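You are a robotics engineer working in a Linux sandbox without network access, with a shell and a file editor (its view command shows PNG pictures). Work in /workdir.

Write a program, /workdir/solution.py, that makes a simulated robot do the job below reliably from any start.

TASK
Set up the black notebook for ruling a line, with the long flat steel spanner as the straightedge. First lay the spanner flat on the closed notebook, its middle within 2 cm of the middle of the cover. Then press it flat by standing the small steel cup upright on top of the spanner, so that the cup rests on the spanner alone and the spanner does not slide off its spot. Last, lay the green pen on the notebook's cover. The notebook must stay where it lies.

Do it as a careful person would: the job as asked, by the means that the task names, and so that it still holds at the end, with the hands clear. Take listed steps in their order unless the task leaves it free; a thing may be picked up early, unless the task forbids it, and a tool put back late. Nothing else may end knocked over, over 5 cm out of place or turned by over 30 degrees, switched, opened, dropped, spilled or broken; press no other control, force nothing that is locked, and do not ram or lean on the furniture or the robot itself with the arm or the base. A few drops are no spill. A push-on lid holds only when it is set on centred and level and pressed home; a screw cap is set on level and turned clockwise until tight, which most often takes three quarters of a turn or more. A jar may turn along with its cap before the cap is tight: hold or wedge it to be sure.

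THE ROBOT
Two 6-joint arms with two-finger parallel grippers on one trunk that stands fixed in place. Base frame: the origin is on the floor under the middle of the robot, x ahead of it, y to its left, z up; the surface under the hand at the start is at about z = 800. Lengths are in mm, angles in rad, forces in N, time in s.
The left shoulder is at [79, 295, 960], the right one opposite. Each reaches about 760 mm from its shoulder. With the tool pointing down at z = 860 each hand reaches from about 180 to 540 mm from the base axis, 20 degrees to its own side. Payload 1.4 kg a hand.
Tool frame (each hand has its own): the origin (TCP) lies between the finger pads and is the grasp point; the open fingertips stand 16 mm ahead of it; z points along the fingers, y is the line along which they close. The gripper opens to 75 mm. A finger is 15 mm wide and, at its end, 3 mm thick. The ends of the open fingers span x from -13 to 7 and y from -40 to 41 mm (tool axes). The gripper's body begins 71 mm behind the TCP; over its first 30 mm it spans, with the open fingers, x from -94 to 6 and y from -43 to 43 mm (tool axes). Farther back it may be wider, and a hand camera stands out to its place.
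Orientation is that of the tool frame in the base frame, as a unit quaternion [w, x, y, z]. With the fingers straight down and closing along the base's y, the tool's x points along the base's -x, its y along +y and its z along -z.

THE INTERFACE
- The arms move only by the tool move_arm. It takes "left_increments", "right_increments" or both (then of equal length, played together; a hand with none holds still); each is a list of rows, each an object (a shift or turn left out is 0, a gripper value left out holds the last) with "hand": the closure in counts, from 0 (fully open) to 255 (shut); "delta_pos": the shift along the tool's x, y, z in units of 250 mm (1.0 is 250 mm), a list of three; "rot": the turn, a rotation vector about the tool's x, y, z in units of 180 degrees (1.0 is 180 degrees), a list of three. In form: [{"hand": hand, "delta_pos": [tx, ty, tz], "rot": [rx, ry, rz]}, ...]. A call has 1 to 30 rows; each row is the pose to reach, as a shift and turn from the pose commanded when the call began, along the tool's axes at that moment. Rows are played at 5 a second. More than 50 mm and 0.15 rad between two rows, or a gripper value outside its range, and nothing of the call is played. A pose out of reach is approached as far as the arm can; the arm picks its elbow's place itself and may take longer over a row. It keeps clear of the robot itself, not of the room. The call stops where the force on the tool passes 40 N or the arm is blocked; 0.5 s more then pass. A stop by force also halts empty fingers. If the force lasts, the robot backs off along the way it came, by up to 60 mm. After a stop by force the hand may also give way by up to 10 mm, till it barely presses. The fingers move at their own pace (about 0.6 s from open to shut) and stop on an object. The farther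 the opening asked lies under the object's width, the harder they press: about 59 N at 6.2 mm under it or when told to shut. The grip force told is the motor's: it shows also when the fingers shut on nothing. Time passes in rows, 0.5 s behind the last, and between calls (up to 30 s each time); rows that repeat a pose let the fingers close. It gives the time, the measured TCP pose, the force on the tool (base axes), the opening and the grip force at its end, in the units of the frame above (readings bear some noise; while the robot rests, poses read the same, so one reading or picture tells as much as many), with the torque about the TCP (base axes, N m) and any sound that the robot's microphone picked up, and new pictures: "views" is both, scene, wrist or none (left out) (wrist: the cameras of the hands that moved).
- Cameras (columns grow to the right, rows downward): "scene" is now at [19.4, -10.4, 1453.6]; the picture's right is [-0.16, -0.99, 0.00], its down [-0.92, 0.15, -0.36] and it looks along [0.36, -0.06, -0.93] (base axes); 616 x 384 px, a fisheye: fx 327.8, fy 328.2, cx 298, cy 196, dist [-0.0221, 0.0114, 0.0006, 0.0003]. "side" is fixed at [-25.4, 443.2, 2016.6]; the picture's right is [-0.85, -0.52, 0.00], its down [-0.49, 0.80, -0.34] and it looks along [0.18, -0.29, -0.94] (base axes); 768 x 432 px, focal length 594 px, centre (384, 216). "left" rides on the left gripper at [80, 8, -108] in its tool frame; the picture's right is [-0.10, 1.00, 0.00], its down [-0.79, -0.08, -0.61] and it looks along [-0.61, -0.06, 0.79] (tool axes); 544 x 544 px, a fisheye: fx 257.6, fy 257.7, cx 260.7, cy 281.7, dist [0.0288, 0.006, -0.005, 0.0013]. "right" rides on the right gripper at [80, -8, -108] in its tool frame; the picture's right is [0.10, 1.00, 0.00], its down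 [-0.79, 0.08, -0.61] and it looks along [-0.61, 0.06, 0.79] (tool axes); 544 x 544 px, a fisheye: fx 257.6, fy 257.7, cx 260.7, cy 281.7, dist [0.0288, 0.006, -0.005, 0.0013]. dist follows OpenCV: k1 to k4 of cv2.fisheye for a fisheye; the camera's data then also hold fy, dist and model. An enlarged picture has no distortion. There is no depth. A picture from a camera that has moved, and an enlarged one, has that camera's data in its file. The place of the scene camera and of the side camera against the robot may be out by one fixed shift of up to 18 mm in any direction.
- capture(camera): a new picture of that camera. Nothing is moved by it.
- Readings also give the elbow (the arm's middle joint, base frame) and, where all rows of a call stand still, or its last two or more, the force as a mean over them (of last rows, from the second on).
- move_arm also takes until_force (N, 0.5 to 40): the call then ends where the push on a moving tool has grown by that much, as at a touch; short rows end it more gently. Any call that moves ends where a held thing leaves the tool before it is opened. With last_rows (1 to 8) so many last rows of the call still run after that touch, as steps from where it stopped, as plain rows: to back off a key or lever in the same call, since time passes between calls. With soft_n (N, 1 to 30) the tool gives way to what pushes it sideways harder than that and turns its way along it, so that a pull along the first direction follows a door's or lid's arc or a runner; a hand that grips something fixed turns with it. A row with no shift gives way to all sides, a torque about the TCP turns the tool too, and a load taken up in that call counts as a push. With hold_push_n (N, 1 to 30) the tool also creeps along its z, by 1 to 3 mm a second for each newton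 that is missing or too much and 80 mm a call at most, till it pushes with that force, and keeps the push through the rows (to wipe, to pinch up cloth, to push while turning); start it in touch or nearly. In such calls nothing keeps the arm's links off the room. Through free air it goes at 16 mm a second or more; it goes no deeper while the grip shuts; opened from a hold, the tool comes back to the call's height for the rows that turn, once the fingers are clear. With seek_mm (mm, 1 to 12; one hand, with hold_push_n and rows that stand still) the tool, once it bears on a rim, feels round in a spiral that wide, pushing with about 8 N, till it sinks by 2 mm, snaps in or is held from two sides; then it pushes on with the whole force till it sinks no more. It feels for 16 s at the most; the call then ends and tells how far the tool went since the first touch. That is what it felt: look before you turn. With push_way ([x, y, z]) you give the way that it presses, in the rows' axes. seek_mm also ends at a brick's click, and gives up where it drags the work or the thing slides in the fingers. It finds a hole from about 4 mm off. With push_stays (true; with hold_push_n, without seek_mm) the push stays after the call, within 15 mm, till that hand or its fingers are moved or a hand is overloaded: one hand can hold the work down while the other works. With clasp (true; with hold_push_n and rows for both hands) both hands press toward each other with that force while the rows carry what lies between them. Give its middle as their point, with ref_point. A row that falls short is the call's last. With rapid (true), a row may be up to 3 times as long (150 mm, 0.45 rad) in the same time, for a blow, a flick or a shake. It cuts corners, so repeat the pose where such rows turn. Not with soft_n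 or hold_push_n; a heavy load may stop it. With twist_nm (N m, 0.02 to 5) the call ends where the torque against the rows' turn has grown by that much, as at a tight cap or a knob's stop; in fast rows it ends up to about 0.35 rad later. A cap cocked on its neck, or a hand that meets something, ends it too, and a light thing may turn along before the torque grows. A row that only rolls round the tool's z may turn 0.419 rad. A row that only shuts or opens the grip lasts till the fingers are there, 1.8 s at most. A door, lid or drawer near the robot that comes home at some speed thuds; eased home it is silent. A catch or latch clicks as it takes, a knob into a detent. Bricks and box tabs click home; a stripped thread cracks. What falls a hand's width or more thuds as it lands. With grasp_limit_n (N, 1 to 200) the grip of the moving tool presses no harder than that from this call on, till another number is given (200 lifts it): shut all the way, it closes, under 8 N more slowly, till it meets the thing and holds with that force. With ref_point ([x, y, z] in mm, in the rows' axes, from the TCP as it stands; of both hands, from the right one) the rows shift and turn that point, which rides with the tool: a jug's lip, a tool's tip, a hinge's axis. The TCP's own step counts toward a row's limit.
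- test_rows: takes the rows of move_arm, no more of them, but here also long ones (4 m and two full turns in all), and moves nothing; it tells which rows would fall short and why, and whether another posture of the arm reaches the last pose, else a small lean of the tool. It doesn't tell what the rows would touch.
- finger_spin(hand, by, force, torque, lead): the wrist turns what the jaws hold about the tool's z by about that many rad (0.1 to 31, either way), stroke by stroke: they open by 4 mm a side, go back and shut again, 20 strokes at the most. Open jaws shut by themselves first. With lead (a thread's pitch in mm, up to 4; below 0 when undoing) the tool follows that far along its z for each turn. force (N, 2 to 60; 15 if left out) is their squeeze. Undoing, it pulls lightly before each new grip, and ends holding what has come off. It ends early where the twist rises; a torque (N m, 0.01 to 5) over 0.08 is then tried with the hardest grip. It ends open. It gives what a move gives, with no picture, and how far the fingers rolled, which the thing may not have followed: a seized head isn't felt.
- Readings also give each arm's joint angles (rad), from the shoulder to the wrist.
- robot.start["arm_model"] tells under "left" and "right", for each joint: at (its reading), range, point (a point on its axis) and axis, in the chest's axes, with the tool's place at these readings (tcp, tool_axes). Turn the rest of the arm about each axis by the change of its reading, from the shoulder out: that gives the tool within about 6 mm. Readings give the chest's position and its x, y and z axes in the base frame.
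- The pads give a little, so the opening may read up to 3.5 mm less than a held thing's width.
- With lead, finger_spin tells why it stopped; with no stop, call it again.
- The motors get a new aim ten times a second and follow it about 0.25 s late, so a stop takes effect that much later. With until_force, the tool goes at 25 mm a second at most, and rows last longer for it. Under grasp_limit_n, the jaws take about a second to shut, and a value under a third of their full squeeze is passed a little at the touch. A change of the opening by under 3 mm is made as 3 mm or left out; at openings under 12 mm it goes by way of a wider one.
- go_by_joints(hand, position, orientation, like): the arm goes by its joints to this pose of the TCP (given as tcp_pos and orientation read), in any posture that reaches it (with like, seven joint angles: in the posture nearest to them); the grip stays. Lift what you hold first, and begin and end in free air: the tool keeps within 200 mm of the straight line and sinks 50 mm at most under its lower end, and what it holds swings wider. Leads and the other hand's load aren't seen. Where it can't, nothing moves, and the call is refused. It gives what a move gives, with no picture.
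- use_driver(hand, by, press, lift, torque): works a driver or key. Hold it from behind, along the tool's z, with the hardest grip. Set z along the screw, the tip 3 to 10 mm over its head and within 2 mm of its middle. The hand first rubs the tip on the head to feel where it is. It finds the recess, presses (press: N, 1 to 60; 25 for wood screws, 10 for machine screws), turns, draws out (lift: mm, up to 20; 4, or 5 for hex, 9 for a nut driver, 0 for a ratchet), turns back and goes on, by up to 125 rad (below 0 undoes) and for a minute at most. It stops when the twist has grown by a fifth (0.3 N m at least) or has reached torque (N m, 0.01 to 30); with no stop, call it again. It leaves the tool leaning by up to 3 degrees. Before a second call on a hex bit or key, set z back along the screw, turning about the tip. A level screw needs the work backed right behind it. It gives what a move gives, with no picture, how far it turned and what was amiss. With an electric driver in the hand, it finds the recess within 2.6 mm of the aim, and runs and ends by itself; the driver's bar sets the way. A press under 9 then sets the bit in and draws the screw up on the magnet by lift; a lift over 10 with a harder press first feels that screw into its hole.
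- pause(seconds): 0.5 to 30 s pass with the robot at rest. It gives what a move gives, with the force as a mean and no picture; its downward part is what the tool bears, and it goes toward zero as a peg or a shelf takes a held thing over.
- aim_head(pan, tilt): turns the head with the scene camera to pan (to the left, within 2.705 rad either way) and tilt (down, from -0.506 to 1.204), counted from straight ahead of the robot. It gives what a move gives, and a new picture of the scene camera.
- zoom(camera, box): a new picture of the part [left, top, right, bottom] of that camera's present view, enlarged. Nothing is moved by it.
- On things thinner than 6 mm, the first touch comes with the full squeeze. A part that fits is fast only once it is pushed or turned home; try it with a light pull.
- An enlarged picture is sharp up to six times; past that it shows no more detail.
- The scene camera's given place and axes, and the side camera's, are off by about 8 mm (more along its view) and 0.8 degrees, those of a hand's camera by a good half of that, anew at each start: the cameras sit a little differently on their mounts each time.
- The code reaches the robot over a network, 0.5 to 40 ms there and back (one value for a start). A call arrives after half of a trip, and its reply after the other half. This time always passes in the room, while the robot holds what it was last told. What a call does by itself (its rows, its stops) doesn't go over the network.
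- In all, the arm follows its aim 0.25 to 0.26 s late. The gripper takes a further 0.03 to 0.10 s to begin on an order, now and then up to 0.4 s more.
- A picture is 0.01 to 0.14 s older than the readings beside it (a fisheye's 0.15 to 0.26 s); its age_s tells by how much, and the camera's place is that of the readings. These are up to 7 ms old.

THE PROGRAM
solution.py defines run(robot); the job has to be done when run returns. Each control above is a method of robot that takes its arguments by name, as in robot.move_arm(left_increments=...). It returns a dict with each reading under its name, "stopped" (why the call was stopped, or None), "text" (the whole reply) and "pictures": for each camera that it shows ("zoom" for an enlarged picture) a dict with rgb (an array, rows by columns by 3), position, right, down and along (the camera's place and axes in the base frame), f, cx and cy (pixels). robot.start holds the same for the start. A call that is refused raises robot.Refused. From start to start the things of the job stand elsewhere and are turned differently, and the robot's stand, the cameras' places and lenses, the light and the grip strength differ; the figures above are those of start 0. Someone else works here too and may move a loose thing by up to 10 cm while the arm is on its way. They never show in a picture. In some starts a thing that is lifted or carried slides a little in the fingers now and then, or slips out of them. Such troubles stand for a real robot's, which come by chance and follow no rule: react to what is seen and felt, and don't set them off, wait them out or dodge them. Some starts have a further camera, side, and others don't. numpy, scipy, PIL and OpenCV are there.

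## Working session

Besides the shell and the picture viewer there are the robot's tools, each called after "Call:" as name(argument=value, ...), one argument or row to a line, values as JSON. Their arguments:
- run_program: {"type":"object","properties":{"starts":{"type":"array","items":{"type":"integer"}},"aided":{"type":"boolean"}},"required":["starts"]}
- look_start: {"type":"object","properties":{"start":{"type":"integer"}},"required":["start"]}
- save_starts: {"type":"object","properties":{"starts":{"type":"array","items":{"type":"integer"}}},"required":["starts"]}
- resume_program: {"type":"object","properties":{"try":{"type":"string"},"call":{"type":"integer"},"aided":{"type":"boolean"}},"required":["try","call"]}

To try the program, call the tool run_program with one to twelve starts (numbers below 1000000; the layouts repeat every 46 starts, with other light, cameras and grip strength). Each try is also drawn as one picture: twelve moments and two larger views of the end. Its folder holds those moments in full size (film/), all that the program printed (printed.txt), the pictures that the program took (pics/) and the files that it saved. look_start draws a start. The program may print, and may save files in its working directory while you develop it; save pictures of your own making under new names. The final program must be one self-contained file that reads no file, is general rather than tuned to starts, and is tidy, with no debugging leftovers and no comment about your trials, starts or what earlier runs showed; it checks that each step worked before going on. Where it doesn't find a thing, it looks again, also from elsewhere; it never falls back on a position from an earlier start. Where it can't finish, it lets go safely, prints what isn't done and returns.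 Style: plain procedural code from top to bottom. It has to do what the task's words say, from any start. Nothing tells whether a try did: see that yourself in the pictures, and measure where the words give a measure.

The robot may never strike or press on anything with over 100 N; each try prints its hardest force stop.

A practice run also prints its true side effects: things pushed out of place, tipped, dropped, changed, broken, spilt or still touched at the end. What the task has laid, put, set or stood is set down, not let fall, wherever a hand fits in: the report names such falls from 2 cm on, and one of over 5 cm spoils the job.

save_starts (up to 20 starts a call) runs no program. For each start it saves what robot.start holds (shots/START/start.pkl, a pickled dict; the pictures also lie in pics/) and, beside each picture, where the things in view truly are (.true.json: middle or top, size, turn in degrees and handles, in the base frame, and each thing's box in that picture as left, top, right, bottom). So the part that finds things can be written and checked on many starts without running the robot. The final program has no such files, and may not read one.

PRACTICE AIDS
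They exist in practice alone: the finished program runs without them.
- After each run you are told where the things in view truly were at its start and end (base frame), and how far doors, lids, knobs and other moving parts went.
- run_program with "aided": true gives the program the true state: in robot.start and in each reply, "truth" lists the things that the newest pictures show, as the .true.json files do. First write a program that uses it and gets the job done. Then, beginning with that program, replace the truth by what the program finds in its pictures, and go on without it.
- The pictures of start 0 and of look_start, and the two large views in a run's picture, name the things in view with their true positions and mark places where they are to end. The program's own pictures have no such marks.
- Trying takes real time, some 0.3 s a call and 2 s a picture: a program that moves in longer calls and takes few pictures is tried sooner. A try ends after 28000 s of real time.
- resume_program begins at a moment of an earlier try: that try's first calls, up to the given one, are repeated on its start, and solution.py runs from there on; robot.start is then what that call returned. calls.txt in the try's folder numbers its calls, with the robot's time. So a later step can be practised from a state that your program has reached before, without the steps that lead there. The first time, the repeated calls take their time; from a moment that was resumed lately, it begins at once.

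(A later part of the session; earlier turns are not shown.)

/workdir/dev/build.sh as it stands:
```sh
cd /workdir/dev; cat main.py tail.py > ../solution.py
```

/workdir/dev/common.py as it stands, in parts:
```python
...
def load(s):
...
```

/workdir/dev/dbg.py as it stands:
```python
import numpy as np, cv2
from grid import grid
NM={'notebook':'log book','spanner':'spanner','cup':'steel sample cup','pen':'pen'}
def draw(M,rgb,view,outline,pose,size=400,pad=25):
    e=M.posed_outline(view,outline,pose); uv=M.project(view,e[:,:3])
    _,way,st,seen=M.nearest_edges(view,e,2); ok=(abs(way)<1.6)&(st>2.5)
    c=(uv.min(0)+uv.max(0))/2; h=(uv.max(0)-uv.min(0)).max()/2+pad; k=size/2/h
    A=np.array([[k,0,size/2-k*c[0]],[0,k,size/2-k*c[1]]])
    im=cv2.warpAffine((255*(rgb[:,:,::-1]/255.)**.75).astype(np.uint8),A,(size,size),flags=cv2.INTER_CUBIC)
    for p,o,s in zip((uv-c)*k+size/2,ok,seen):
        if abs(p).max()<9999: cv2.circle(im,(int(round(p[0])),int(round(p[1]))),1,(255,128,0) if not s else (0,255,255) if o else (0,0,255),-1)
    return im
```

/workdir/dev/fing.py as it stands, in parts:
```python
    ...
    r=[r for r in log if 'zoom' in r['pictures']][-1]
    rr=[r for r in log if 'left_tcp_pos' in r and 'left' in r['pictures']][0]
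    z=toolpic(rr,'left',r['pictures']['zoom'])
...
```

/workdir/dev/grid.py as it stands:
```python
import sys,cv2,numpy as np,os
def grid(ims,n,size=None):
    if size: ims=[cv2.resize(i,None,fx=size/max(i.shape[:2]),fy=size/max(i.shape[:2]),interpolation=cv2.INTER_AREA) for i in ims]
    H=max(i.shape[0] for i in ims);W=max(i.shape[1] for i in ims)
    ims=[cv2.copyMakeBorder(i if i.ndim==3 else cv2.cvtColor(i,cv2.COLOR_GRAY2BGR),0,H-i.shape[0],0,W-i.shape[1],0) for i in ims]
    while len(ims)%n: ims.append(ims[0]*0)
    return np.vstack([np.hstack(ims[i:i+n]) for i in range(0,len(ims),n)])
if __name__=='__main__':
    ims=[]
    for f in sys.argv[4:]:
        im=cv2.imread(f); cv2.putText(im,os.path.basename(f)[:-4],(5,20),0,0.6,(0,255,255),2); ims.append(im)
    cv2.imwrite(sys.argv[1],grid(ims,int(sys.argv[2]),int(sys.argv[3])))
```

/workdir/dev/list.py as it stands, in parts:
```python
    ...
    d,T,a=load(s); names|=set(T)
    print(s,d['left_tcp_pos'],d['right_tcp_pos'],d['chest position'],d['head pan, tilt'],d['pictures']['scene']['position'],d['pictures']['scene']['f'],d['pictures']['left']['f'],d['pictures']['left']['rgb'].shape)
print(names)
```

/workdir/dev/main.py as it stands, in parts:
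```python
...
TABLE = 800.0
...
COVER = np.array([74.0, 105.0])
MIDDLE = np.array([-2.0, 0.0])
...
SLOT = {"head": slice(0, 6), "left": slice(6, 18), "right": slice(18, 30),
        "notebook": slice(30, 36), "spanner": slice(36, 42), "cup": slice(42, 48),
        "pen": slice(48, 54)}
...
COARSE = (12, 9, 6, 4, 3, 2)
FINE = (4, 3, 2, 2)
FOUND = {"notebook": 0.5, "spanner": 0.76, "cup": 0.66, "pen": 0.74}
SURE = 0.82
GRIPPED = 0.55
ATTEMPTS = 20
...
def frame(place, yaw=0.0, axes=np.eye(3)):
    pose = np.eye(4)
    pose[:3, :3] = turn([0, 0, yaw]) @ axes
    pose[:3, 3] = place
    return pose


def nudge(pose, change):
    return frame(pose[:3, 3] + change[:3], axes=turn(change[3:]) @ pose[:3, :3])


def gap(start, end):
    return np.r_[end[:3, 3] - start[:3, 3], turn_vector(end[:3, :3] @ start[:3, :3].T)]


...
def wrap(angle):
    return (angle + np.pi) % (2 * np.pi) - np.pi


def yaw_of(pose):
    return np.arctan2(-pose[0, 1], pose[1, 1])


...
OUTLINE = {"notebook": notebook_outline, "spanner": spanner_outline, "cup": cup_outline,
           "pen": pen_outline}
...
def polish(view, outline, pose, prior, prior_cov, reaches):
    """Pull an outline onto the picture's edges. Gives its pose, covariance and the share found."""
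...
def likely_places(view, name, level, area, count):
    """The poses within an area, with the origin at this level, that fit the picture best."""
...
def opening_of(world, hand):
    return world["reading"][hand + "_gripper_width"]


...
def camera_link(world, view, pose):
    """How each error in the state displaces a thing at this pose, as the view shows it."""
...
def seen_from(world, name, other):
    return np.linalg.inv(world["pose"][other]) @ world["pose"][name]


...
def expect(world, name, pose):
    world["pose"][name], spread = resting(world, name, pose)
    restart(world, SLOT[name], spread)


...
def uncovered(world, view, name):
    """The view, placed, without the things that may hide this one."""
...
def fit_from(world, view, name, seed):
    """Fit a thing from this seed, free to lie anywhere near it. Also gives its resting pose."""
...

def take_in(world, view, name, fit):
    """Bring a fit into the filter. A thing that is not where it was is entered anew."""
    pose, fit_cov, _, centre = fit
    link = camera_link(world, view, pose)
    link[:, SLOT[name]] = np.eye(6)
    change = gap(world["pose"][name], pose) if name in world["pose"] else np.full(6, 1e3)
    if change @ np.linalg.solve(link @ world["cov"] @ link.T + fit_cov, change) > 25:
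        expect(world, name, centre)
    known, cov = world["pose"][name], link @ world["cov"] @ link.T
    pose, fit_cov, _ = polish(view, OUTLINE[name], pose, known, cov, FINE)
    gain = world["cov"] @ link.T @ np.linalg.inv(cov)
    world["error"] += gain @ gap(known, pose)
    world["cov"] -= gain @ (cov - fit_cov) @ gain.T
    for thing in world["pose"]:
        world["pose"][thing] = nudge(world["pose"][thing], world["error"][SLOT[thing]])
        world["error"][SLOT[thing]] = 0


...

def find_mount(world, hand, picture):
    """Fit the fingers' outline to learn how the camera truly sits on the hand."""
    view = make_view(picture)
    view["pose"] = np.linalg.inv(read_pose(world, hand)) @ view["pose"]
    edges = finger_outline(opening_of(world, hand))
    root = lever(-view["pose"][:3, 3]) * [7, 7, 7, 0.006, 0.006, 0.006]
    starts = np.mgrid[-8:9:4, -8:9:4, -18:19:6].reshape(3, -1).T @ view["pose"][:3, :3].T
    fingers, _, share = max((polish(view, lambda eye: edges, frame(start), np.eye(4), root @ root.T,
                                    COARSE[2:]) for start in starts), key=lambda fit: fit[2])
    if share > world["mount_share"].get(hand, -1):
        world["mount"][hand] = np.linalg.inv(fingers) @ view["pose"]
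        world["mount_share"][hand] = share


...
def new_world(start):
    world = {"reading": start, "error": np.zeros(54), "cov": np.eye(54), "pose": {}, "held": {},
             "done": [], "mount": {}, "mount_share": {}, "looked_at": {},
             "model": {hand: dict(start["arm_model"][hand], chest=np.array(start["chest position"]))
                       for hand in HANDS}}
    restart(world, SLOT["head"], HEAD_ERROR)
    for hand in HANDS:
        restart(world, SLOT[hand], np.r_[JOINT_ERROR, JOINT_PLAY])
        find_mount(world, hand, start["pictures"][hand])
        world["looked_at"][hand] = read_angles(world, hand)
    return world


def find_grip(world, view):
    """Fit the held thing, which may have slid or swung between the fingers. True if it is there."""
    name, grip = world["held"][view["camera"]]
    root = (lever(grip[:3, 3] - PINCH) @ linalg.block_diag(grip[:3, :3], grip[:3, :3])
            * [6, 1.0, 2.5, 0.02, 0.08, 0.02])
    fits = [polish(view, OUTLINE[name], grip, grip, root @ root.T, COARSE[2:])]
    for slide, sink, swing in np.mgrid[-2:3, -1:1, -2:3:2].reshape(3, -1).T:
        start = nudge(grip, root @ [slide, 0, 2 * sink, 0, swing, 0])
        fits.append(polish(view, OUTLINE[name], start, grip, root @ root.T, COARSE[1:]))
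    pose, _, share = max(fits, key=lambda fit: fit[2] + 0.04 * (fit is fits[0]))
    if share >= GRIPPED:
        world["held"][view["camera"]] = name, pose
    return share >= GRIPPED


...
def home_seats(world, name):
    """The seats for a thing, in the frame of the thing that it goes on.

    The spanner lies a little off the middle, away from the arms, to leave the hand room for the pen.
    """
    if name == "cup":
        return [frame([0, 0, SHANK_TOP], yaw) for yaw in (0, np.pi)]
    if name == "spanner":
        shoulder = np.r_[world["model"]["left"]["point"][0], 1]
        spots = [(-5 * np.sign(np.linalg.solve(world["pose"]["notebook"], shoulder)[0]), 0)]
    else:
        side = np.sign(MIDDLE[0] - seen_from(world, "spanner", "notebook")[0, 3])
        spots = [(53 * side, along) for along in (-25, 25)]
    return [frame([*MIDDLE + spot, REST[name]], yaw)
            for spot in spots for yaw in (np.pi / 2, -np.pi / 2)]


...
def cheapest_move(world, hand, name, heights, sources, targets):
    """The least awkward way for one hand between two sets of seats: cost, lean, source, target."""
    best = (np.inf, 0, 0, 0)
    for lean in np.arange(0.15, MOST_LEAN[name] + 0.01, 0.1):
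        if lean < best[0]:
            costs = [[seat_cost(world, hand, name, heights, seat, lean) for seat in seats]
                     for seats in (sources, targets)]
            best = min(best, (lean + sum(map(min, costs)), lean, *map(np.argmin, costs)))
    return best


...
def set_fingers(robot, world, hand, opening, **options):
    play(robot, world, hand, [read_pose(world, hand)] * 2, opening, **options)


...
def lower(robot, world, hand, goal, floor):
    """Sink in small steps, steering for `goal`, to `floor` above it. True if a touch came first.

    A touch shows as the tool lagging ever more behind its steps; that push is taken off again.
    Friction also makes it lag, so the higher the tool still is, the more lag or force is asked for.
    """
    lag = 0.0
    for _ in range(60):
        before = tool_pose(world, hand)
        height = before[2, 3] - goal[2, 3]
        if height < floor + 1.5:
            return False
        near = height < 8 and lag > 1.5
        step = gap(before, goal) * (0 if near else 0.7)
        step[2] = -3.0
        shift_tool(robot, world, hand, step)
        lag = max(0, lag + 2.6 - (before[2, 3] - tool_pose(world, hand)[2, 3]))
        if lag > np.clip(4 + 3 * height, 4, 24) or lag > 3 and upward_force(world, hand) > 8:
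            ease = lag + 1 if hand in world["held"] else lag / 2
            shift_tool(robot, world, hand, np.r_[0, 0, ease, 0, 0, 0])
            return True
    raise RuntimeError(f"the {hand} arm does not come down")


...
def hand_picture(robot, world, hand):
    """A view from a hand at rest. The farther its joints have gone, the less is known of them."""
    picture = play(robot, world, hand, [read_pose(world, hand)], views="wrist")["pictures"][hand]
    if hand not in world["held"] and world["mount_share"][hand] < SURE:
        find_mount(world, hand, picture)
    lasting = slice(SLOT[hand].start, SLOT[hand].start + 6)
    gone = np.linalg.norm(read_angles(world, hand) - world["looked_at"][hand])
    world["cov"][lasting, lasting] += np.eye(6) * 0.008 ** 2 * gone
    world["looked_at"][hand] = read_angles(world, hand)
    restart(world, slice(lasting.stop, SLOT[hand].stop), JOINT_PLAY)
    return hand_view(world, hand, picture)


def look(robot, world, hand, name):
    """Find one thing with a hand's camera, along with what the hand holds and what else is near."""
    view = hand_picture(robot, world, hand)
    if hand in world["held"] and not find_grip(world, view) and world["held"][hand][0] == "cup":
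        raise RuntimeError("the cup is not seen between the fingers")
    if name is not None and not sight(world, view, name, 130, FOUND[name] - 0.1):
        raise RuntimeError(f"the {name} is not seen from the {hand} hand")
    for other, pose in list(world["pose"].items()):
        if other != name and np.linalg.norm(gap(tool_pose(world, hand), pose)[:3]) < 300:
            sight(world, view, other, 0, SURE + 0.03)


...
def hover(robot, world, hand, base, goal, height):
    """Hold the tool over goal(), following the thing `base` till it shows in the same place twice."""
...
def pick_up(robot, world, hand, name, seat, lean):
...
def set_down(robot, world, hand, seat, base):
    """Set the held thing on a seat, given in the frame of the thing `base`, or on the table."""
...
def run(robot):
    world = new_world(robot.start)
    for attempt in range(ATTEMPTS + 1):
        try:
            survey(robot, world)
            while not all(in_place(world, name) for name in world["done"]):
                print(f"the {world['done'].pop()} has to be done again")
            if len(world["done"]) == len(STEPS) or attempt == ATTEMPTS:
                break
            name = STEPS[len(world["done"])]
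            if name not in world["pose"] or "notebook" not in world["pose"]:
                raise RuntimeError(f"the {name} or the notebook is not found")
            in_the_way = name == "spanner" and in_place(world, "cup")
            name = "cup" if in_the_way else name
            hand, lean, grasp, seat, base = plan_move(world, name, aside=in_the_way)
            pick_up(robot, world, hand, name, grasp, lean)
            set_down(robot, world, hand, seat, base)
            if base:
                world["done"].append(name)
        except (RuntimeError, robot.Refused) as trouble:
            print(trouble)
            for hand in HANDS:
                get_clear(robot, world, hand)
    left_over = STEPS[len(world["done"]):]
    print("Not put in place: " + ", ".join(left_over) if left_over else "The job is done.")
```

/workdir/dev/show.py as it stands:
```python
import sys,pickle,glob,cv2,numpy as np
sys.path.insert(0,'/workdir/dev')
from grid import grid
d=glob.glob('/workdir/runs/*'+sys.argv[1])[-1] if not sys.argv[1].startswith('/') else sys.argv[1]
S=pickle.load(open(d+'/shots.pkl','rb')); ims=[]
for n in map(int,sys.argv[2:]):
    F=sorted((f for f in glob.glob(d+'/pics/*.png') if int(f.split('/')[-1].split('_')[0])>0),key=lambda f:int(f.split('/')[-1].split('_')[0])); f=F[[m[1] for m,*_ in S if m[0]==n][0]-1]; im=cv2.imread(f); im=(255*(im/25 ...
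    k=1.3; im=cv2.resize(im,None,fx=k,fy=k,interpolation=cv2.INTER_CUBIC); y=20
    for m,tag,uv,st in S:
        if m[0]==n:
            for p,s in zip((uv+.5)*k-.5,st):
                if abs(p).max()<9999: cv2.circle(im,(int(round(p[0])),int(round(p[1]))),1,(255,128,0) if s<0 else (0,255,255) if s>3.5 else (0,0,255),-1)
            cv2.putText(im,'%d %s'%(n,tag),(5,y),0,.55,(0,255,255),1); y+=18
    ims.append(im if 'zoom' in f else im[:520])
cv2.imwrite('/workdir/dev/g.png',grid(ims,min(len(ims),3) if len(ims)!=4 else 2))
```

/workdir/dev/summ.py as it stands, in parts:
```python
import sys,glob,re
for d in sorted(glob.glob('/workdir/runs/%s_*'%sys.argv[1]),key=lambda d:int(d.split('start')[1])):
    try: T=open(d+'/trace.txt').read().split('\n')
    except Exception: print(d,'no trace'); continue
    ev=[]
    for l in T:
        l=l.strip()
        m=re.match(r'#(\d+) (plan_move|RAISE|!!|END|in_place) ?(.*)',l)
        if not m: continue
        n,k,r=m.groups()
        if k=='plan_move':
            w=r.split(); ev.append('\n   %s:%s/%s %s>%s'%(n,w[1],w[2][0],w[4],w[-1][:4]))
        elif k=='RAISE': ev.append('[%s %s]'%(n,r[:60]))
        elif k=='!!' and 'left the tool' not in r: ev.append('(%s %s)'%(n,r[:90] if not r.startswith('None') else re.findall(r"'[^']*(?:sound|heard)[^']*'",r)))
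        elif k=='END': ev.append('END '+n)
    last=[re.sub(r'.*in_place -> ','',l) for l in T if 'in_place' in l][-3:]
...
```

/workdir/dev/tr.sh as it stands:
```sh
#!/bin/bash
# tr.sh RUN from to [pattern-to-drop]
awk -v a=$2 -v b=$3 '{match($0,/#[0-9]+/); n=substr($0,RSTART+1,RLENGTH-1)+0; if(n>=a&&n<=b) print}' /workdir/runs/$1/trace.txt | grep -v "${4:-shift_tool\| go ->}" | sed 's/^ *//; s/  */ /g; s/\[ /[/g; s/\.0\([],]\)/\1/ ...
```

```bash
cd /workdir/dev; python summ.py 011 | cut -c1-130 | grep -v '^   [0-9]*:[a-z]*/[lr] [0-9.]*>[a-zA-Z]* $' | head -38; ./tr.sh 011_start22 75 150 'shift_tool\|go ->\|-> [a-z]* [snp]\|set_fing' | head -24; grep find_mount ../runs/011_start22/trace.txt | head -4
```

```text
011_start9 
   71:cup/l 0.55>span [77 the left arm does not reach far enough] 
   288:pen/l 0.15>note END 367 
   spanner True [-1.4 -2.2  3.7] cup True [ 0.7 -0.3  2.8] pen True [-50.6 -28.5   5.4] | The job is done.
011_start11 
   75:cup/l 0.15>span [105 the cup slipped out of the fingers] 
   184:pen/l 0.25>note END 251 
   spanner True [-10.3  -0.2   3.4] cup True [-0.2  0.6  2.4] pen True [ 51.1 -35.9   5. ] | The job is done.
011_start13 
   190:pen/l 0.15>note END 253 
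   spanner True [-9.3 -0.8  3.7] cup True [-1.   0.2  2.8] pen True [51.1 29.8  5.2] | The job is done.
011_start14 
   205:pen/l 0.15>note END 286 
   spanner True [-7.1 -0.1  3.7] cup True [ 1.5 -1.   2.7] pen True [ 66.8 -21.6   5. ] | The job is done.
011_start15 
   203:pen/l 0.15>note END 264 
   spanner True [-8.2 -1.3  3.2] cup True [-1.2  1.   2.4] pen True [51.3 23.5  5.1] | The job is done.
011_start16 
   9:spanner/l 0.15>note [20 the spanner has been moved] 
   173:pen/r 0.35>note END 235 
   spanner True [-9.2  4.3  1.9] cup True [-0.1  1.3  4.7] pen True [52.2 29.6  5. ] | The job is done.
011_start18 
   74:cup/l 0.55>span [106 the cup slipped out of the fingers] 
   247:pen/l 0.15>note END 310 
   spanner True [-8.7 -0.7  3.4] cup True [-0.1  1.2  1.4] pen True [ 51.4 -29.7   5. ] | The job is done.
011_start19 
   7:spanner/l 0.15>note [39 the spanner slipped out of the fingers] 
   250:pen/l 0.15>note END 319 
   spanner True [-7.8 -0.5  3.8] cup True [-0.7  0.9  2. ] pen True [ 52.6 -15.9   5.1] | The job is done.
011_start20 
   209:pen/l 0.15>note [218 the pen has been moved] 
   233:pen/l 0.25>note END 293 
   spanner True [ 0.8 -0.5  4.1] cup True [-0.4  0.4  1.7] pen True [-56.7 -26.9   4.4] | The job is done.
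011_start22 
   69:cup/l 0.35>span [102 the cup is not seen between the fingers] 
   138:cup/l 0.35>span [174 the cup is not seen between the fingers] 
   212:cup/l 0.35>span [254 the cup is not seen between the fingers] 
   290:cup/l 0.35>span [321 the cup is not seen between the fingers] 
#75 sight -> left cup 0.92 [493.4 -13. 800.1 -0.1 0. ] err[-14.6 -3. 0.1] truth[508, -10, 820] yaw -121.0 tilt 0
#88 lower -> False floor 0 miss[2.1 -2.2 0.6 -0.5 -0.6 0.1] F[3. -1.8 0.6] t=92.0
#89 sight -> left cup 0.74 [493.5 -13. 800.1 -0.1 0. ] err[-14.5 -3. 0.1] truth[508, -10, 820] yaw -121.0 tilt 0
#98 find_grip -> True 0.71 pos[13.7 0.2 34.1] up[-21.6 0.2 -53.1] w 46.8 err[-12.8 -2.3 -0.8] truth[508, -11, 847] tilt 0
#98 set_down spanner
#102 find_grip -> False 0.51 pos[13.7 0.2 34.1] up[-21.6 0.2 -53.1] w 46.8 err[-15.4 -0.4 -3.3] truth[367, 229, 869] tilt 1
#102 RAISE the cup is not seen between the fingers
#102 get_clear left
#102 set_down None
#107 find_grip -> True 0.68 pos[13.7 0.2 33.2] up[-20.9 0.4 -53.3] w 46.8 err[-14.4 -3.4 -1.2] truth[508, -9, 865] tilt 1
#121 lower -> True floor -30 miss[0. -0.8 -0.4 -0.2 -0.5 -0.1] F[-0.9 0. -2.1] t=126.0
#122 find_grip -> True 0.79 pos[13.8 0.2 33.5] up[-21.3 0.5 -53.2] w 46.8 err[-15.2 -3.9 -0.6] truth[509, -10, 820] tilt 1
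#122 release left
#132 get_clear right
#132 survey t=135.7
#136 sight -> head cup 0.98 [494. -12.6 800. 0. 0.1] err[-15. -2.6 0. ] truth[509, -10, 820] yaw -121.0 tilt 0
#138 in_place -> spanner True [-9.8 -0. 3.5]
#138 plan_move -> cup left lean 0.35 grasp yaw -0.72 seat [0. 0. 2.] -0.00 on spanner
#138 pick_up cup
#141 sight -> left cup 0.88 [493.9 -12.6 800. -0. 0.1] err[-15.1 -2.6 0. ] truth[509, -10, 820] yaw -121.0 tilt 0
#145 sight -> left cup 0.86 [493.8 -12.6 800.1 -0.1 0.1] err[-15.2 -2.6 0.1] truth[509, -10, 820] yaw -121.0 tilt 0
#0 find_mount -> left 0.87 [  71.5    7.2 -100.6]
#0 find_mount -> right 0.84 [  79.6  -11.4 -102.6]
```

```bash
cd /workdir/dev; python show.py 011_start22 98 102; cp g.png g1.png; python show.py 011_start18 106 2>/dev/null; grep -h 'find_grip' ../runs/01[01]_*/trace.txt ../runs/009_*/trace.txt | awk '{for(i=1;i<=NF;i++) if($i=="w") w=$(i+1); if(w>40) print $5}' | sort -n | awk '{a[NR]=$1} END{for(p=0;p<=10;p++) printf "%s ",a[1+int(p*(NR-1)/10)]; print ""}'; for d in ../runs/01[01]_*; do grep -h find_grip $d/trace.txt | awk -v d=${d##*start} '{for(i=1;i<=NF;i++) if($i=="w") w=$(i+1); if(w>40&&(m==""||$5<m)) m=$5} END{printf "%s:%s ",d,m}'; done; cp g1.png g.png
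```

```text
0.46 0.54 0.70 0.77 0.81 0.83 0.86 0.87 0.90 0.92 0.95 
2:0.69 21:0.88 3:0.73 39:0.70 44:0.68 6:0.80 7:0.88 8:0.92 11:0.83 13:0.88 14:0.92 15:0.63 16:0.77 18:0.71 19:0.89 20:0.78 22:0.46 9:0.69 
```

View /workdir/dev/g.png

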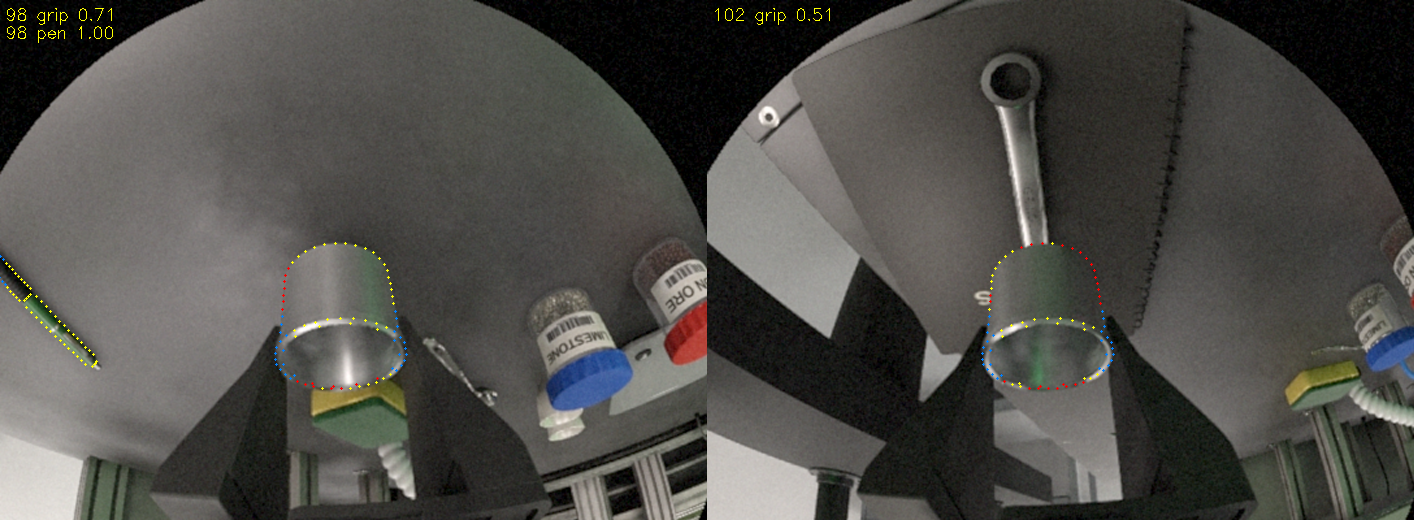

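```bash
cd /workdir/dev; ./tr.sh 011_start14 236 284 'go ->\|-> [a-z]* [sc]' | cut -c1-150 | grep -v '^#2[34][0-9] shift' ; for r in 9 15 18 13; do grep -h 'notebook.*truth' ../runs/011_start$r/trace.txt | sed 's/^ *//; s/sight.*truth//; s/yaw.*//' | uniq -f1 | tr '\n' ' '; grep -h ' release\| pick_up' ../runs/011_start$r/trace.txt | tr -s ' \n' ' '; echo; done
```

```text
#240 find_grip -> True 0.81 pos[2.7 -0.1 11.1] up[-9.8 -0. -56.5] w 8.8 err[-16.1 3.7 0. ] truth[326, 297, 844] tilt 49
#240 sight -> left notebook 0.89 [280.8 252.6 812.6 -0. -0.1] err[-16.4 2.1 2.1] truth[297, 247, 806] yaw 85.0 tilt 0
#240 look -> held rel [0. -0.4 57.3 49.6 -24.9 30. ]
#250 shift_tool -> . [0.4 -0.1 -3. ] at [309.9 301.6 827.6] F[-1.3 0.5 4. ]
#251 shift_tool -> . [0. -0. -3.] at [309.8 301.3 826.7] F[-1. 0. 7.2]
#252 shift_tool -> . [0. -0. -3.] at [309.8 301.3 826.4] F[-3.4 0. 7.4]
#253 shift_tool -> . [0. 0. 7.1] at [309.9 301.6 827. ] F[-3.2 -0.4 3.2]
#253 lower -> True floor -30 miss[-0.2 0.3 -2.3 -0.1 0.4 0. ] F[-3.2 -0.4 3.2] t=229.0
#254 find_grip -> True 0.73 pos[9.8 -0.3 10. ] up[-9. -0. -56.6] w 8.8 err[-24. 3.2 -1.3] truth[326, 299, 817] tilt 50
#254 sight -> left notebook 0.75 [283.2 266.4 812.4 -0. -0.1] err[-13.8 15.9 1.9] truth[297, 247, 806] yaw 85.0 tilt 0
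#254 look -> held rel [-0.2 0.3 57.3 35.8 -20. 3.9]
#255 shift_tool -> . [0. 0. 6.] at [308.3 301.3 828.8] F[-2.3 0.2 -1.9]
#256 shift_tool -> . [1.2 0.4 6. ] at [308.1 301.3 832.3] F[0.8 -0.5 -3.1]
#257 shift_tool -> . [1.4 0.4 6. ] at [309.4 302.4 839.1] F[-2.6 -2.8 -2.8]
#258 shift_tool -> . [0.5 -0.3 6. ] at [309.2 301.4 844.6] F[-3. 0.4 -2.6]
#260 shift_tool -> . [3.2 11.3 -3. ] at [313.2 311.2 853.8] F[-6. -1.6 0.1]
#261 shift_tool -> . [1.3 4.7 -3. ] at [315.4 315.1 850.9] F[-3.6 -0.5 -0.4]
#262 shift_tool -> . [-0.3 2. -3. ] at [316.4 316.6 850.2] F[-2. -0.5 1.1]
#263 shift_tool -> . [-1. 0.9 -3. ] at [315.9 318.3 848.3] F[-0.7 -0.6 0.6]
#264 shift_tool -> . [-0.6 -0.2 -3. ] at [316.2 318.3 844.6] F[0. 0.6 1.8]
#265 shift_tool -> . [-0.8 -0.3 -3. ] at [315.9 318.8 841.1] F[0.8 0.1 1.6]
#266 shift_tool -> . [-0.6 -0.6 -3. ] at [315.6 318.5 839.2] F[-0.3 -0.4 1.1]
#267 shift_tool -> . [-0.4 -0.4 -3. ] at [316.2 318. 836.5] F[-0.4 -0.5 1.2]
#268 shift_tool -> . [-0. -0. -3.] at [315.9 318.4 833. ] F[0. 0.6 0.8]
#269 shift_tool -> . [-0. -0. -3.] at [317. 318. 830.9] F[0.2 0. 0.7]
#270 shift_tool -> . [-0. -0. -3.] at [317.3 317.9 828. ] F[-0.1 -0.3 2.6]
#271 shift_tool -> . [-0. 0. -3.] at [317.3 318. 827.9] F[0.8 -0.1 4.2]
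#272 shift_tool -> . [0. 0. 7.2] at [316.9 317.7 828.4] F[2.7 0. -2.1]
#272 lower -> True floor -30 miss[1.9 -0.2 -0.6 -0.1 -0.1 -0.2] F[2.7 0. -2.1] t=243.2
#273 find_grip -> True 0.83 pos[10.1 -0.3 10. ] up[-10. -0. -56.4] w 8.8 err[-24.7 2.5 -0.2] truth[333, 315, 817] tilt 49
#273 sight -> left notebook 0.69 [282.5 266.3 812.3 -0.1 -0.1] err[-14.5 15.8 1.8] truth[297, 247, 806] yaw 85.0 tilt 0
#273 look -> held rel [-0. -1. 57.3 50.6 -26.6 3.9]
#273 release left
#274 set_fingers -> 16: 15.8 0.1N
#275 set_fingers -> 27: 26.9 0.0N
#276 shift_tool -> . [0.2 -0.3 6. ] at [313.2 317.8 830.9] F[1.3 -0.6 -1.9]
#277 shift_tool -> . [2.8 0.1 6. ] at [314.2 317.4 836.7] F[1.1 0.2 -1.8]
#278 shift_tool -> . [2.1 0.3 6. ] at [317.5 317.6 844.2] F[1.4 0.2 -2.5]
#279 survey t=249.8
#283 sight -> head notebook 0.69 [280.4 252.6 812.5 0. -0. ] err[-16.9 2.1 2. ] truth[297, 247, 806] yaw 85.0 tilt 0
#5 [432.0, 148.0, 806.0]  #354 [431.0, 145.0, 806.0]  #8 pick_up spanner #59 release left #71 pick_up cup #88 pick_up cup #142 release right #155 pick_up cup #208 release left #222 pick_up pen #274 release right #288 pick_up pen #343 release left 
#5 [359.0, 243.0, 806.0]  #67 [357.0, 244.0, 806.0]  #261 [356.0, 244.0, 806.0]  #8 pick_up spanner #57 release left #70 pick_up cup #124 release left #137 pick_up pen #189 release right #203 pick_up pen #251 release left 
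#5 [351.0, 211.0, 806.0]  #71 [350.0, 209.0, 806.0]  #11 pick_up spanner #60 release left #74 pick_up cup #117 pick_up cup #169 release left #182 pick_up pen #233 release right #247 pick_up pen #297 release left 
#5 [381.0, 230.0, 806.0]  #250 [380.0, 231.0, 806.0]  #8 pick_up spanner #52 release left #65 pick_up cup #116 release left #129 pick_up pen #177 release right #190 pick_up pen #240 release left 
```

```bash
cd /workdir/dev; python show.py 011_start14 240 254
```

```text
(no output)
```

View /workdir/dev/g.png

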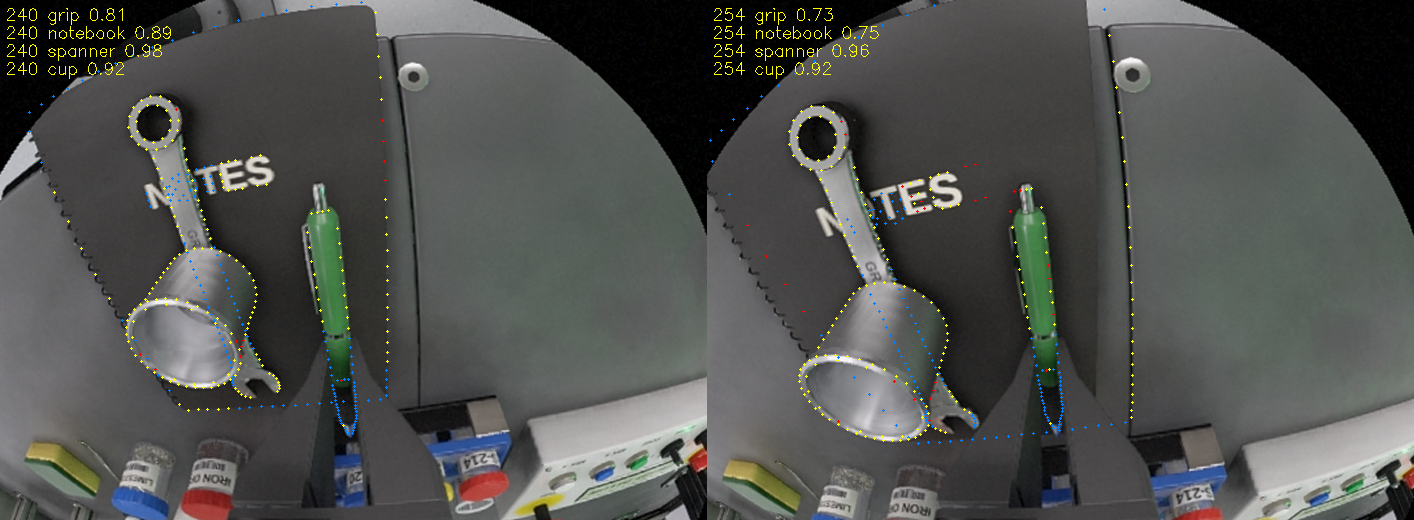

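```bash
cd /workdir/dev; python - <<'E'
s=open('main.py').read()
def rep(a,b):
    global s
    assert s.count(a)==1,(s.count(a),a)
    s=s.replace(a,b)
a=s.index('def take_in('); b=s.index('def find_mount(')
s=s[:a]+'''def thing_link(world, view, name, pose):
    """How the state displaces a thing in a view, its own error included, and that spread."""
    link = camera_link(world, view, pose)
    link[:, SLOT[name]] = np.eye(6)
    return link, link @ world["cov"] @ link.T


def has_moved(world, view, name, fit):
    change = gap(world["pose"][name], fit[0])
    return change @ np.linalg.solve(thing_link(world, view, name, fit[0])[1] + fit[1], change) > 25


def take_in(world, view, name, fit):
    """Bring a fit into the filter. A thing that is not where it was is entered anew."""
    if has_moved(world, view, name, fit):
        expect(world, name, fit[3])
    link, cov = thing_link(world, view, name, fit[0])
    pose, fit_cov, _ = polish(view, OUTLINE[name], fit[0], world["pose"][name], cov, FINE)
    gain = world["cov"] @ link.T @ np.linalg.inv(cov)
    world["error"] += gain @ gap(world["pose"][name], pose)
    world["cov"] -= gain @ (cov - fit_cov) @ gain.T
    for thing in world["pose"]:
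        world["pose"][thing] = nudge(world["pose"][thing], world["error"][SLOT[thing]])
        world["error"][SLOT[thing]] = 0


def sight(world, view, name, reach, least):
    """Find a thing up to `reach` from where it is thought to be. True if a fit scores `least`.

    A fit that says that the thing has moved must be the better for it, most of all for the
    notebook, of which a hand sees little.
    """
    def score(fit):
        doubt = 0.15 if name == "notebook" and view["camera"] != "head" else 0.04
        return (fit[2] - doubt * has_moved(world, view, name, fit)
                - 0.001 * np.linalg.norm(gap(guess, fit[0])[:2]))

    view, guess = uncovered(world, view, name), world["pose"][name]
    cov = thing_link(world, view, name, guess)[1]
    fits = [(*polish(view, OUTLINE[name], guess, guess, cov, COARSE[2:]), guess),
            fit_from(world, view, name, guess)]
    area = np.r_[guess[:2, 3] - reach, guess[:2, 3] + reach]
    for shift in (0, 13, -13, 26, -26, 39) if reach else ():
        if shift and max(map(score, fits)) >= SURE or abs(shift) > 14 + 2 * np.sqrt(cov[2, 2]):
            break
        seeds = likely_places(view, name, guess[2, 3] + shift, area, 2)
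        seeds += [seed @ frame([0, 0, 0], np.pi) for seed in seeds if name != "cup"]
        fits += [fit_from(world, view, name, seed) for seed in seeds]
    best = max(fits, key=score)
    if score(best) < least:
        return False
    take_in(world, view, name, best)
    return True


'''+s[b:]
rep('SURE = 0.82','SURE = 0.8')
rep('sight(world, view, other, 0, SURE + 0.03)','sight(world, view, other, 0, SURE)')
rep('FOUND = {"notebook": 0.5, "spanner": 0.76, "cup": 0.66, "pen": 0.74}','FOUND = {"notebook": 0.47, "spanner": 0.72, "cup": 0.62, "pen": 0.7}')
rep('world["mount_share"][hand] < SURE:','world["mount_share"][hand] < 0.9:')
rep('GRIPPED = 0.55','GRIPPED = 0.33')
rep('fit[2] + 0.04 * (fit is fits[0]))','fit[2] + 0.07 * (fit is fits[0]))')
rep('ease = lag + 1 if','ease = lag + 3 if')
rep('''            best = min(best, (lean + sum(map(min, costs)), lean, *map(np.argmin, costs)))
''','''            failures = world["failed"].count((name, hand, lean))
            cost = lean + sum(map(min, costs)) + 0.07 * failures ** 2
            best = min(best, (cost, lean, *map(np.argmin, costs)))
''')
rep('''"done": [], "mount"''','''"done": [], "failed": [], "mount"''')
rep('''            pick_up(robot, world, hand, name, grasp, lean)
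            set_down(robot, world, hand, seat, base)
''','''            world["failed"].append((name, hand, lean))
            pick_up(robot, world, hand, name, grasp, lean)
            set_down(robot, world, hand, seat, base)
''')
s=s.replace('"failed"','"tried"').replace('failures = world["tried"]','repeats = world["tried"]').replace('failures ** 2','repeats ** 2')
open('main.py','w').write(s)
E
python t3.py 2>&1 | cut -c1-220 | sed 's/\[.*\] [0-9.]*s//' | awk 'NR%2==1'; ./tr.sh 011_start9 71 90 'shift_tool\|-> [a-z]* [snp]';  ./tr.sh 010_start6 145 156 'shift_tool\|-> [a-z]* [snc]'; grep -A0 'pen/\|plan_move' ../runs/011_start9/trace.txt | cut -c1-120
```

```text
12 m 0.93 0.98 | not  0.92 | cup  0.97 | spa  0.94 | pen  0.97  || not 0.99 || cup 0.83 || pen 0.87 || spa 0.95 5.5
17 m 0.77 0.88 | not  0.99 | cup  0.97 | spa  0.95 | pen  0.87  || not 0.94 || cup 0.96 || pen 0.87 || spa 0.97 5.6
2 m 0.90 1.00 | not  0.85 | cup  0.94 | spa  0.98 | pen  0.91  || not 0.99 || cup 0.96 || pen 1.00 || spa 0.97 5.0
21 m 0.91 1.00 | not  0.73 | cup  0.87 | spa  0.89 | pen  0.93  || not 0.64 || cup 0.93 || pen 0.85 || spa 0.99 7.4
25 m 0.83 1.00 | not  0.97 | cup  0.95 | spa  0.99 | pen  1.00  || not 1.00 || cup 0.99 || pen 0.97 || spa 0.98 4.4
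28 m 0.94 0.98 | not  0.79 | cup  0.89 | spa  0.93 | pen  0.99  || not 0.89 || cup 0.73 || pen 0.97 || spa 1.00 14.8
32 m 0.85 0.93 | not  0.89 | cup  0.96 | spa  0.96 | pen  1.00  || not 0.85 || cup 0.86 || pen 0.97 || spa 0.98 5.4
35 m 0.89 0.86 | not  0.79 | cup  0.95 | spa  0.93 | pen  1.00  || not 0.87 || cup 0.97 || pen 0.95 || spa 0.92 5.1
39 m 0.80 0.96 | not  0.98 | cup  0.92 | spa  0.89 | pen  0.99  || not 0.88 || cup 1.00 || pen 0.99 || spa 0.99 5.8
44 m 0.77 1.00 | not  0.81 | cup  0.86 | spa  0.92 | pen  0.99  || not 0.93 || cup 0.96 || pen 1.00 || spa 0.98 6.0
5 m 0.97 0.85 | not  0.97 | cup  0.92 | spa  0.99 | pen  1.00  || not 0.78 || cup 0.82 || pen 1.00 || spa 0.95 4.8
8 m 0.98 0.88 | not  0.87 | cup  0.97 | spa  0.90 | pen  0.88  || not 0.98 || cup 0.87 || pen 1.00 || spa 0.98 5.2
#71 in_place -> spanner True [-0.7 -2.2 3.4]
#71 plan_move -> cup left lean 0.55 grasp yaw -0.74 seat [0. 0. 2.] -0.00 on spanner
#71 pick_up cup
#72 set_fingers -> 75: 74.5 0.0N
#73 go -> left [505. 19.2 959.1] miss[1. 1.7 5.7 -0.2 -0.4 0.9] F[-10.3 7. -3.9] t=74.0
#74 sight -> left cup 0.88 [548. -9.1 800.1 0. 0. ] err[-0. 1.9 0.1] truth[548, -11, 820] yaw -63.0 tilt 0
#75 set_fingers -> 75: 74.5 0.0N
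#76 go -> left [543.2 -4.7 876.1] miss[-1.3 1.9 -1.1 0.4 0.3 -0.3] F[-10.4 7.6 -0.7] t=77.0
#77 sight -> left cup 0.69 [599.1 -75.6 800. -0.1 -0.1] err[-2.9 -0.6 -0. ] truth[602, -75, 820] yaw -64.0 tilt 0
#77 RAISE the left arm does not reach far enough
#77 get_clear left
#78 set_fingers -> 75: 74.5 0.0N
#82 go -> left [541.2 -4.6 930.5] miss[0.4 -0.5 4. -0.2 -0.3 -0. ] F[-4.3 2.6 -1. ] t=81.9
#82 get_clear right
#82 survey t=81.9
#83 go -> left [250. 480. 1000.] miss[1.7 -1.8 0.6 0.7 0.5 -0.4] F[-4.5 -5.1 -3.6] t=86.1
#86 sight -> head cup 0.85 [601.8 -73.6 800.2 -0.1 -0. ] err[-0.3 1.4 0.2] truth[602, -75, 820] yaw -64.0 tilt 0
#88 in_place -> spanner True [-0.8 -2.1 3.3]
#88 plan_move -> cup right lean 0.55 grasp yaw 0.37 seat [400. -20. 800.] 0.00 on None
#88 pick_up cup
#89 set_fingers -> 75: 75.0 0.2N
#90 go -> right [554.2 -93.2 959.3] miss[-1.7 -2.5 3.9 0.2 -0.7 -0.5] F[3.2 1.6 1.3] t=121.1
#145 sight -> head pen 0.77 [348.8 -250.9 805.3 0. 0. ] err[-3.2 -4.9 0.3] truth[352, -246, 805] yaw 169.0 tilt 0
#145 in_place -> spanner True [-0. 3.2 2.7]
#145 in_place -> cup True [1.2 -0.2 3.3]
#145 plan_move -> pen right lean 0.45 grasp yaw -0.19 seat [-55. -25. 5.3] 1.57 on notebook
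#145 pick_up pen
#146 set_fingers -> 75: 75.0 0.1N
#147 go -> right [299.3 -257.8 942.2] miss[1.7 0.2 2.5 0.8 0.3 -0.2] F[0. -2.5 -0.2] t=134.3
#148 sight -> right pen 1.00 [354.6 -249.9 805.3 -0. -0. ] err[2.6 -3.9 0.3] truth[352, -246, 805] yaw 169.0 tilt 0
#149 set_fingers -> 34: 34.6 0.0N
#149 RAISE the right arm does not reach far enough
#149 get_clear left
#149 get_clear right
#149 survey t=136.4
#150 go -> right [250. -480. 1000.] miss[-0.4 3.3 -1.5 -0.3 -0.5 0.1] F[0.6 2.1 -0.9] t=138.6
#155 sight -> head pen 0.98 [349.7 -250. 805.3 0. 0.1] err[-2.3 -4. 0.3] truth[352, -246, 805] yaw 169.0 tilt 0
#155 in_place -> spanner True [-2.1 4. 2.7]
#155 in_place -> cup True [1. -0.3 3.4]
#155 plan_move -> pen right lean 0.35 grasp yaw -0.18 seat [51. -25. 5.3] 1.57 on notebook
#155 pick_up pen
#156 set_fingers -> 75: 74.6 0.0N
#8 plan_move -> spanner left lean 0.35 grasp yaw -0.00 seat [3.  0.  3.7] 1.57 on notebook
--
#71 plan_move -> cup left lean 0.55 grasp yaw -0.74 seat [0. 0. 2.] -0.00 on spanner
--
#88 plan_move -> cup right lean 0.55 grasp yaw 0.37 seat [400. -20. 800.] 0.00 on None
--
#155 plan_move -> cup left lean 0.15 grasp yaw -0.73 seat [0. 0. 2.] -0.00 on spanner
--
#222 plan_move -> pen right lean 0.25 grasp yaw -1.07 seat [420.  -20.  805.3] -0.40 on None
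--
#288 plan_move -> pen left lean 0.15 grasp yaw -0.39 seat [-55.  -25.    5.3] 1.57 on notebook
```

```bash
cd /workdir/dev; python - <<'E'
s=open('main.py').read()
def rep(a,b):
    global s
    assert s.count(a)==1,(s.count(a),a)
    s=s.replace(a,b)
rep('''if hand not in world["held"] and world["mount_share"][hand] < 0.9:''','''if opening_of(world, hand) > 70 and world["mount_share"][hand] < 0.88:''')
rep('''        side = np.sign(MIDDLE[0] - seen_from(world, "spanner", "notebook")[0, 3])
        spots = [(53 * side, along) for along in (-25, 25)]
''','''        taken = seen_from(world, "spanner", "notebook")[0, 3] - MIDDLE[0]
        spots = [(across, along) for across in (-53, 53) for along in (-25, 25)
                 if abs(across - taken) > 51]
''')
open('main.py','w').write(s)
E
sh build.sh; for a in "11 96 114" "18 97 115" "19 33 50"; do set -- $a; ./tr.sh 011_start$1 $2 $3 'shift_tool\|-> [a-z]* [np]\|get_clear\|set_fin\|survey\|in_place' | cut -c1-140| sed "s/the commanded.*//"; echo; done
```

```text
#96 sight -> left cup 0.90 [416.6 113.8 799.9 0. 0. ] err[-12.4 5.8 -0.1] truth[429, 108, 820] yaw 141.0 tilt 0
#104 go -> left [415.6 113.9 860. ] miss[1.7 0.4 -0.2 -0.1 -0.3 -0.1] F[-1.2 0.7 -2.7] t=100.1
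#105 !! stopped in row 1 (left hand): the held thing left the tool; 
#105 RAISE the cup slipped out of the fingers
#111 go -> left [417.2 114. 915. ] miss[-0.3 1.5 -2.3 -0. 0. 0.1] F[-5.5 2.3 -3.3] t=106.1
#112 go -> left [250. 480. 1000.] miss[-1.2 -3.6 3.5 0. -0.7 0.4] F[-3.9 -3.7 -3.4] t=109.5

#106 !! stopped in row 1 (left hand): the held thing left the tool; 
#106 RAISE the cup slipped out of the fingers
#111 go -> left [506.7 -76.3 922.6] miss[0.5 0.7 6.2 -0.4 -0.5 0. ] F[-7.4 5.7 -2.2] t=107.1
#112 go -> left [250. 480. 1000.] miss[1.3 -2.1 1.4 0.4 0.2 0.3] F[-5.5 -4.2 -4.3] t=111.6
#115 sight -> head cup 0.91 [508.9 -77.9 800. -0.1 0. ] err[-0.1 -1.9 0. ] truth[509, -76, 820] yaw 163.0 tilt 0

#36 go -> left [360.6 -34. 842.7] miss[0.2 0.3 -0.2 -0.1 -0.1 -0.1] F[-2.6 2.4 -3.6] t=34.1
#37 find_grip -> True 0.98 pos[2. 0.1 14. ] up[-8.6 -0. -56.7] w 12.7 err[1.3 0.8 1.9] truth[360, -33, 827] tilt 0
#37 set_down notebook
#38 go -> left [360.8 -33.8 877.1] miss[-0.1 0.3 0.4 0. -0.1 0. ] F[-2.1 2. -3.2] t=36.0
#39 !! stopped in row 4 (left hand): the held thing left the tool; 
#39 RAISE the spanner slipped out of the fingers
#45 go -> left [378.1 22.7 937.1] miss[0.5 0.4 -1.2 0.1 -0.1 0. ] F[-2.1 2.2 -2.9] t=42.9
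#46 go -> left [250. 480. 1000.] miss[-3.5 -0.6 1.6 -0.4 -1.3 0.1] F[-3.4 -3.6 -3.1] t=46.6
#49 sight -> head cup 0.95 [508.6 48.6 800.1 -0.1 0. ] err[-0.4 2.6 0.1] truth[509, 46, 820] yaw -43.0 tilt 0
#50 sight -> head spanner 0.99 [371. -2.3 803.7 -0. -0.1] err[0.2 1. -0.3] truth[371, -2, 804] yaw -7.0 tilt 1
```

```bash
cd /workdir/dev; cat > sab.py <<'E'


# ---- practice only: let go at an awkward spot once, to try the recovery
_SCEN=@@SCEN@@
_sd=set_down; _S={}
def set_down(robot,world,hand,seat,base):
    key=min(_SCEN,key=lambda k:abs(np.array(k)-robot.start['left_tcp_pos'][:2]-np.array(robot.start['right_tcp_pos'][:2])*.37).sum())
    name,rel,x,y,h,yaw=_SCEN[key]
    if not _S and base and world['held'][hand][0]==name:
        _S[0]=1
        def goal():
            grip=world['held'][hand][1]; home=world['pose'][base]@seat; P=world['pose'][rel]
            if rel=='notebook':
                k=np.argmin([np.linalg.norm((P@frame([*e,0]))[:2,3]-world['taken_from'][:2,3]) for e in [(74,0),(0,105),(-74,0),(0,-105)]])
                P=P@frame([0,0,0],k*np.pi/2)@frame([COVER[k%2],0,0])
            at=P@frame([x,y,0]); a=yaw_of(home)
            if yaw is not None: a=yaw_of(P)+yaw; a+=np.pi*(abs(wrap(a-yaw_of(home)))>np.pi/2)
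            return frame([*at[:2,3],TABLE+h],a+np.pi*(grip[1,1]<0))@np.linalg.inv(grip)
        hover(robot,world,hand,None if rel=='cup' else rel,goal,0)
        world['held'].pop(hand); set_fingers(robot,world,hand,75 if name=='cup' else 30)
        raise RuntimeError('LET GO of the '+name)
    return _sd(robot,world,hand,seat,base)
E
cat > mksab.py <<'E'
import pickle,sys,numpy as np
S=eval(sys.argv[1]); out={}
for s,v in S.items():
    st=pickle.load(open('/workdir/shots/%d/start.pkl'%s,'rb'))
    out[tuple((np.array(st['left_tcp_pos'][:2])+np.array(st['right_tcp_pos'][:2])*.37).round(1).tolist())]=v
open('/workdir/solution.py','w').write(open('main.py').read()+open('tail.py').read()+open('sab.py').read().replace('@@SCEN@@',repr(out)))
E
python mksab.py "{3:('cup','notebook',6,0,55,None),7:('cup','spanner',5,10,45,None),13:('spanner','notebook',15,0,45,0.3),15:('pen','notebook',10,0,45,0.3),16:('pen','cup',0,10,80,None),20:('spanner','cup',0,12,62,None)}"
```

```text
(no output)
```

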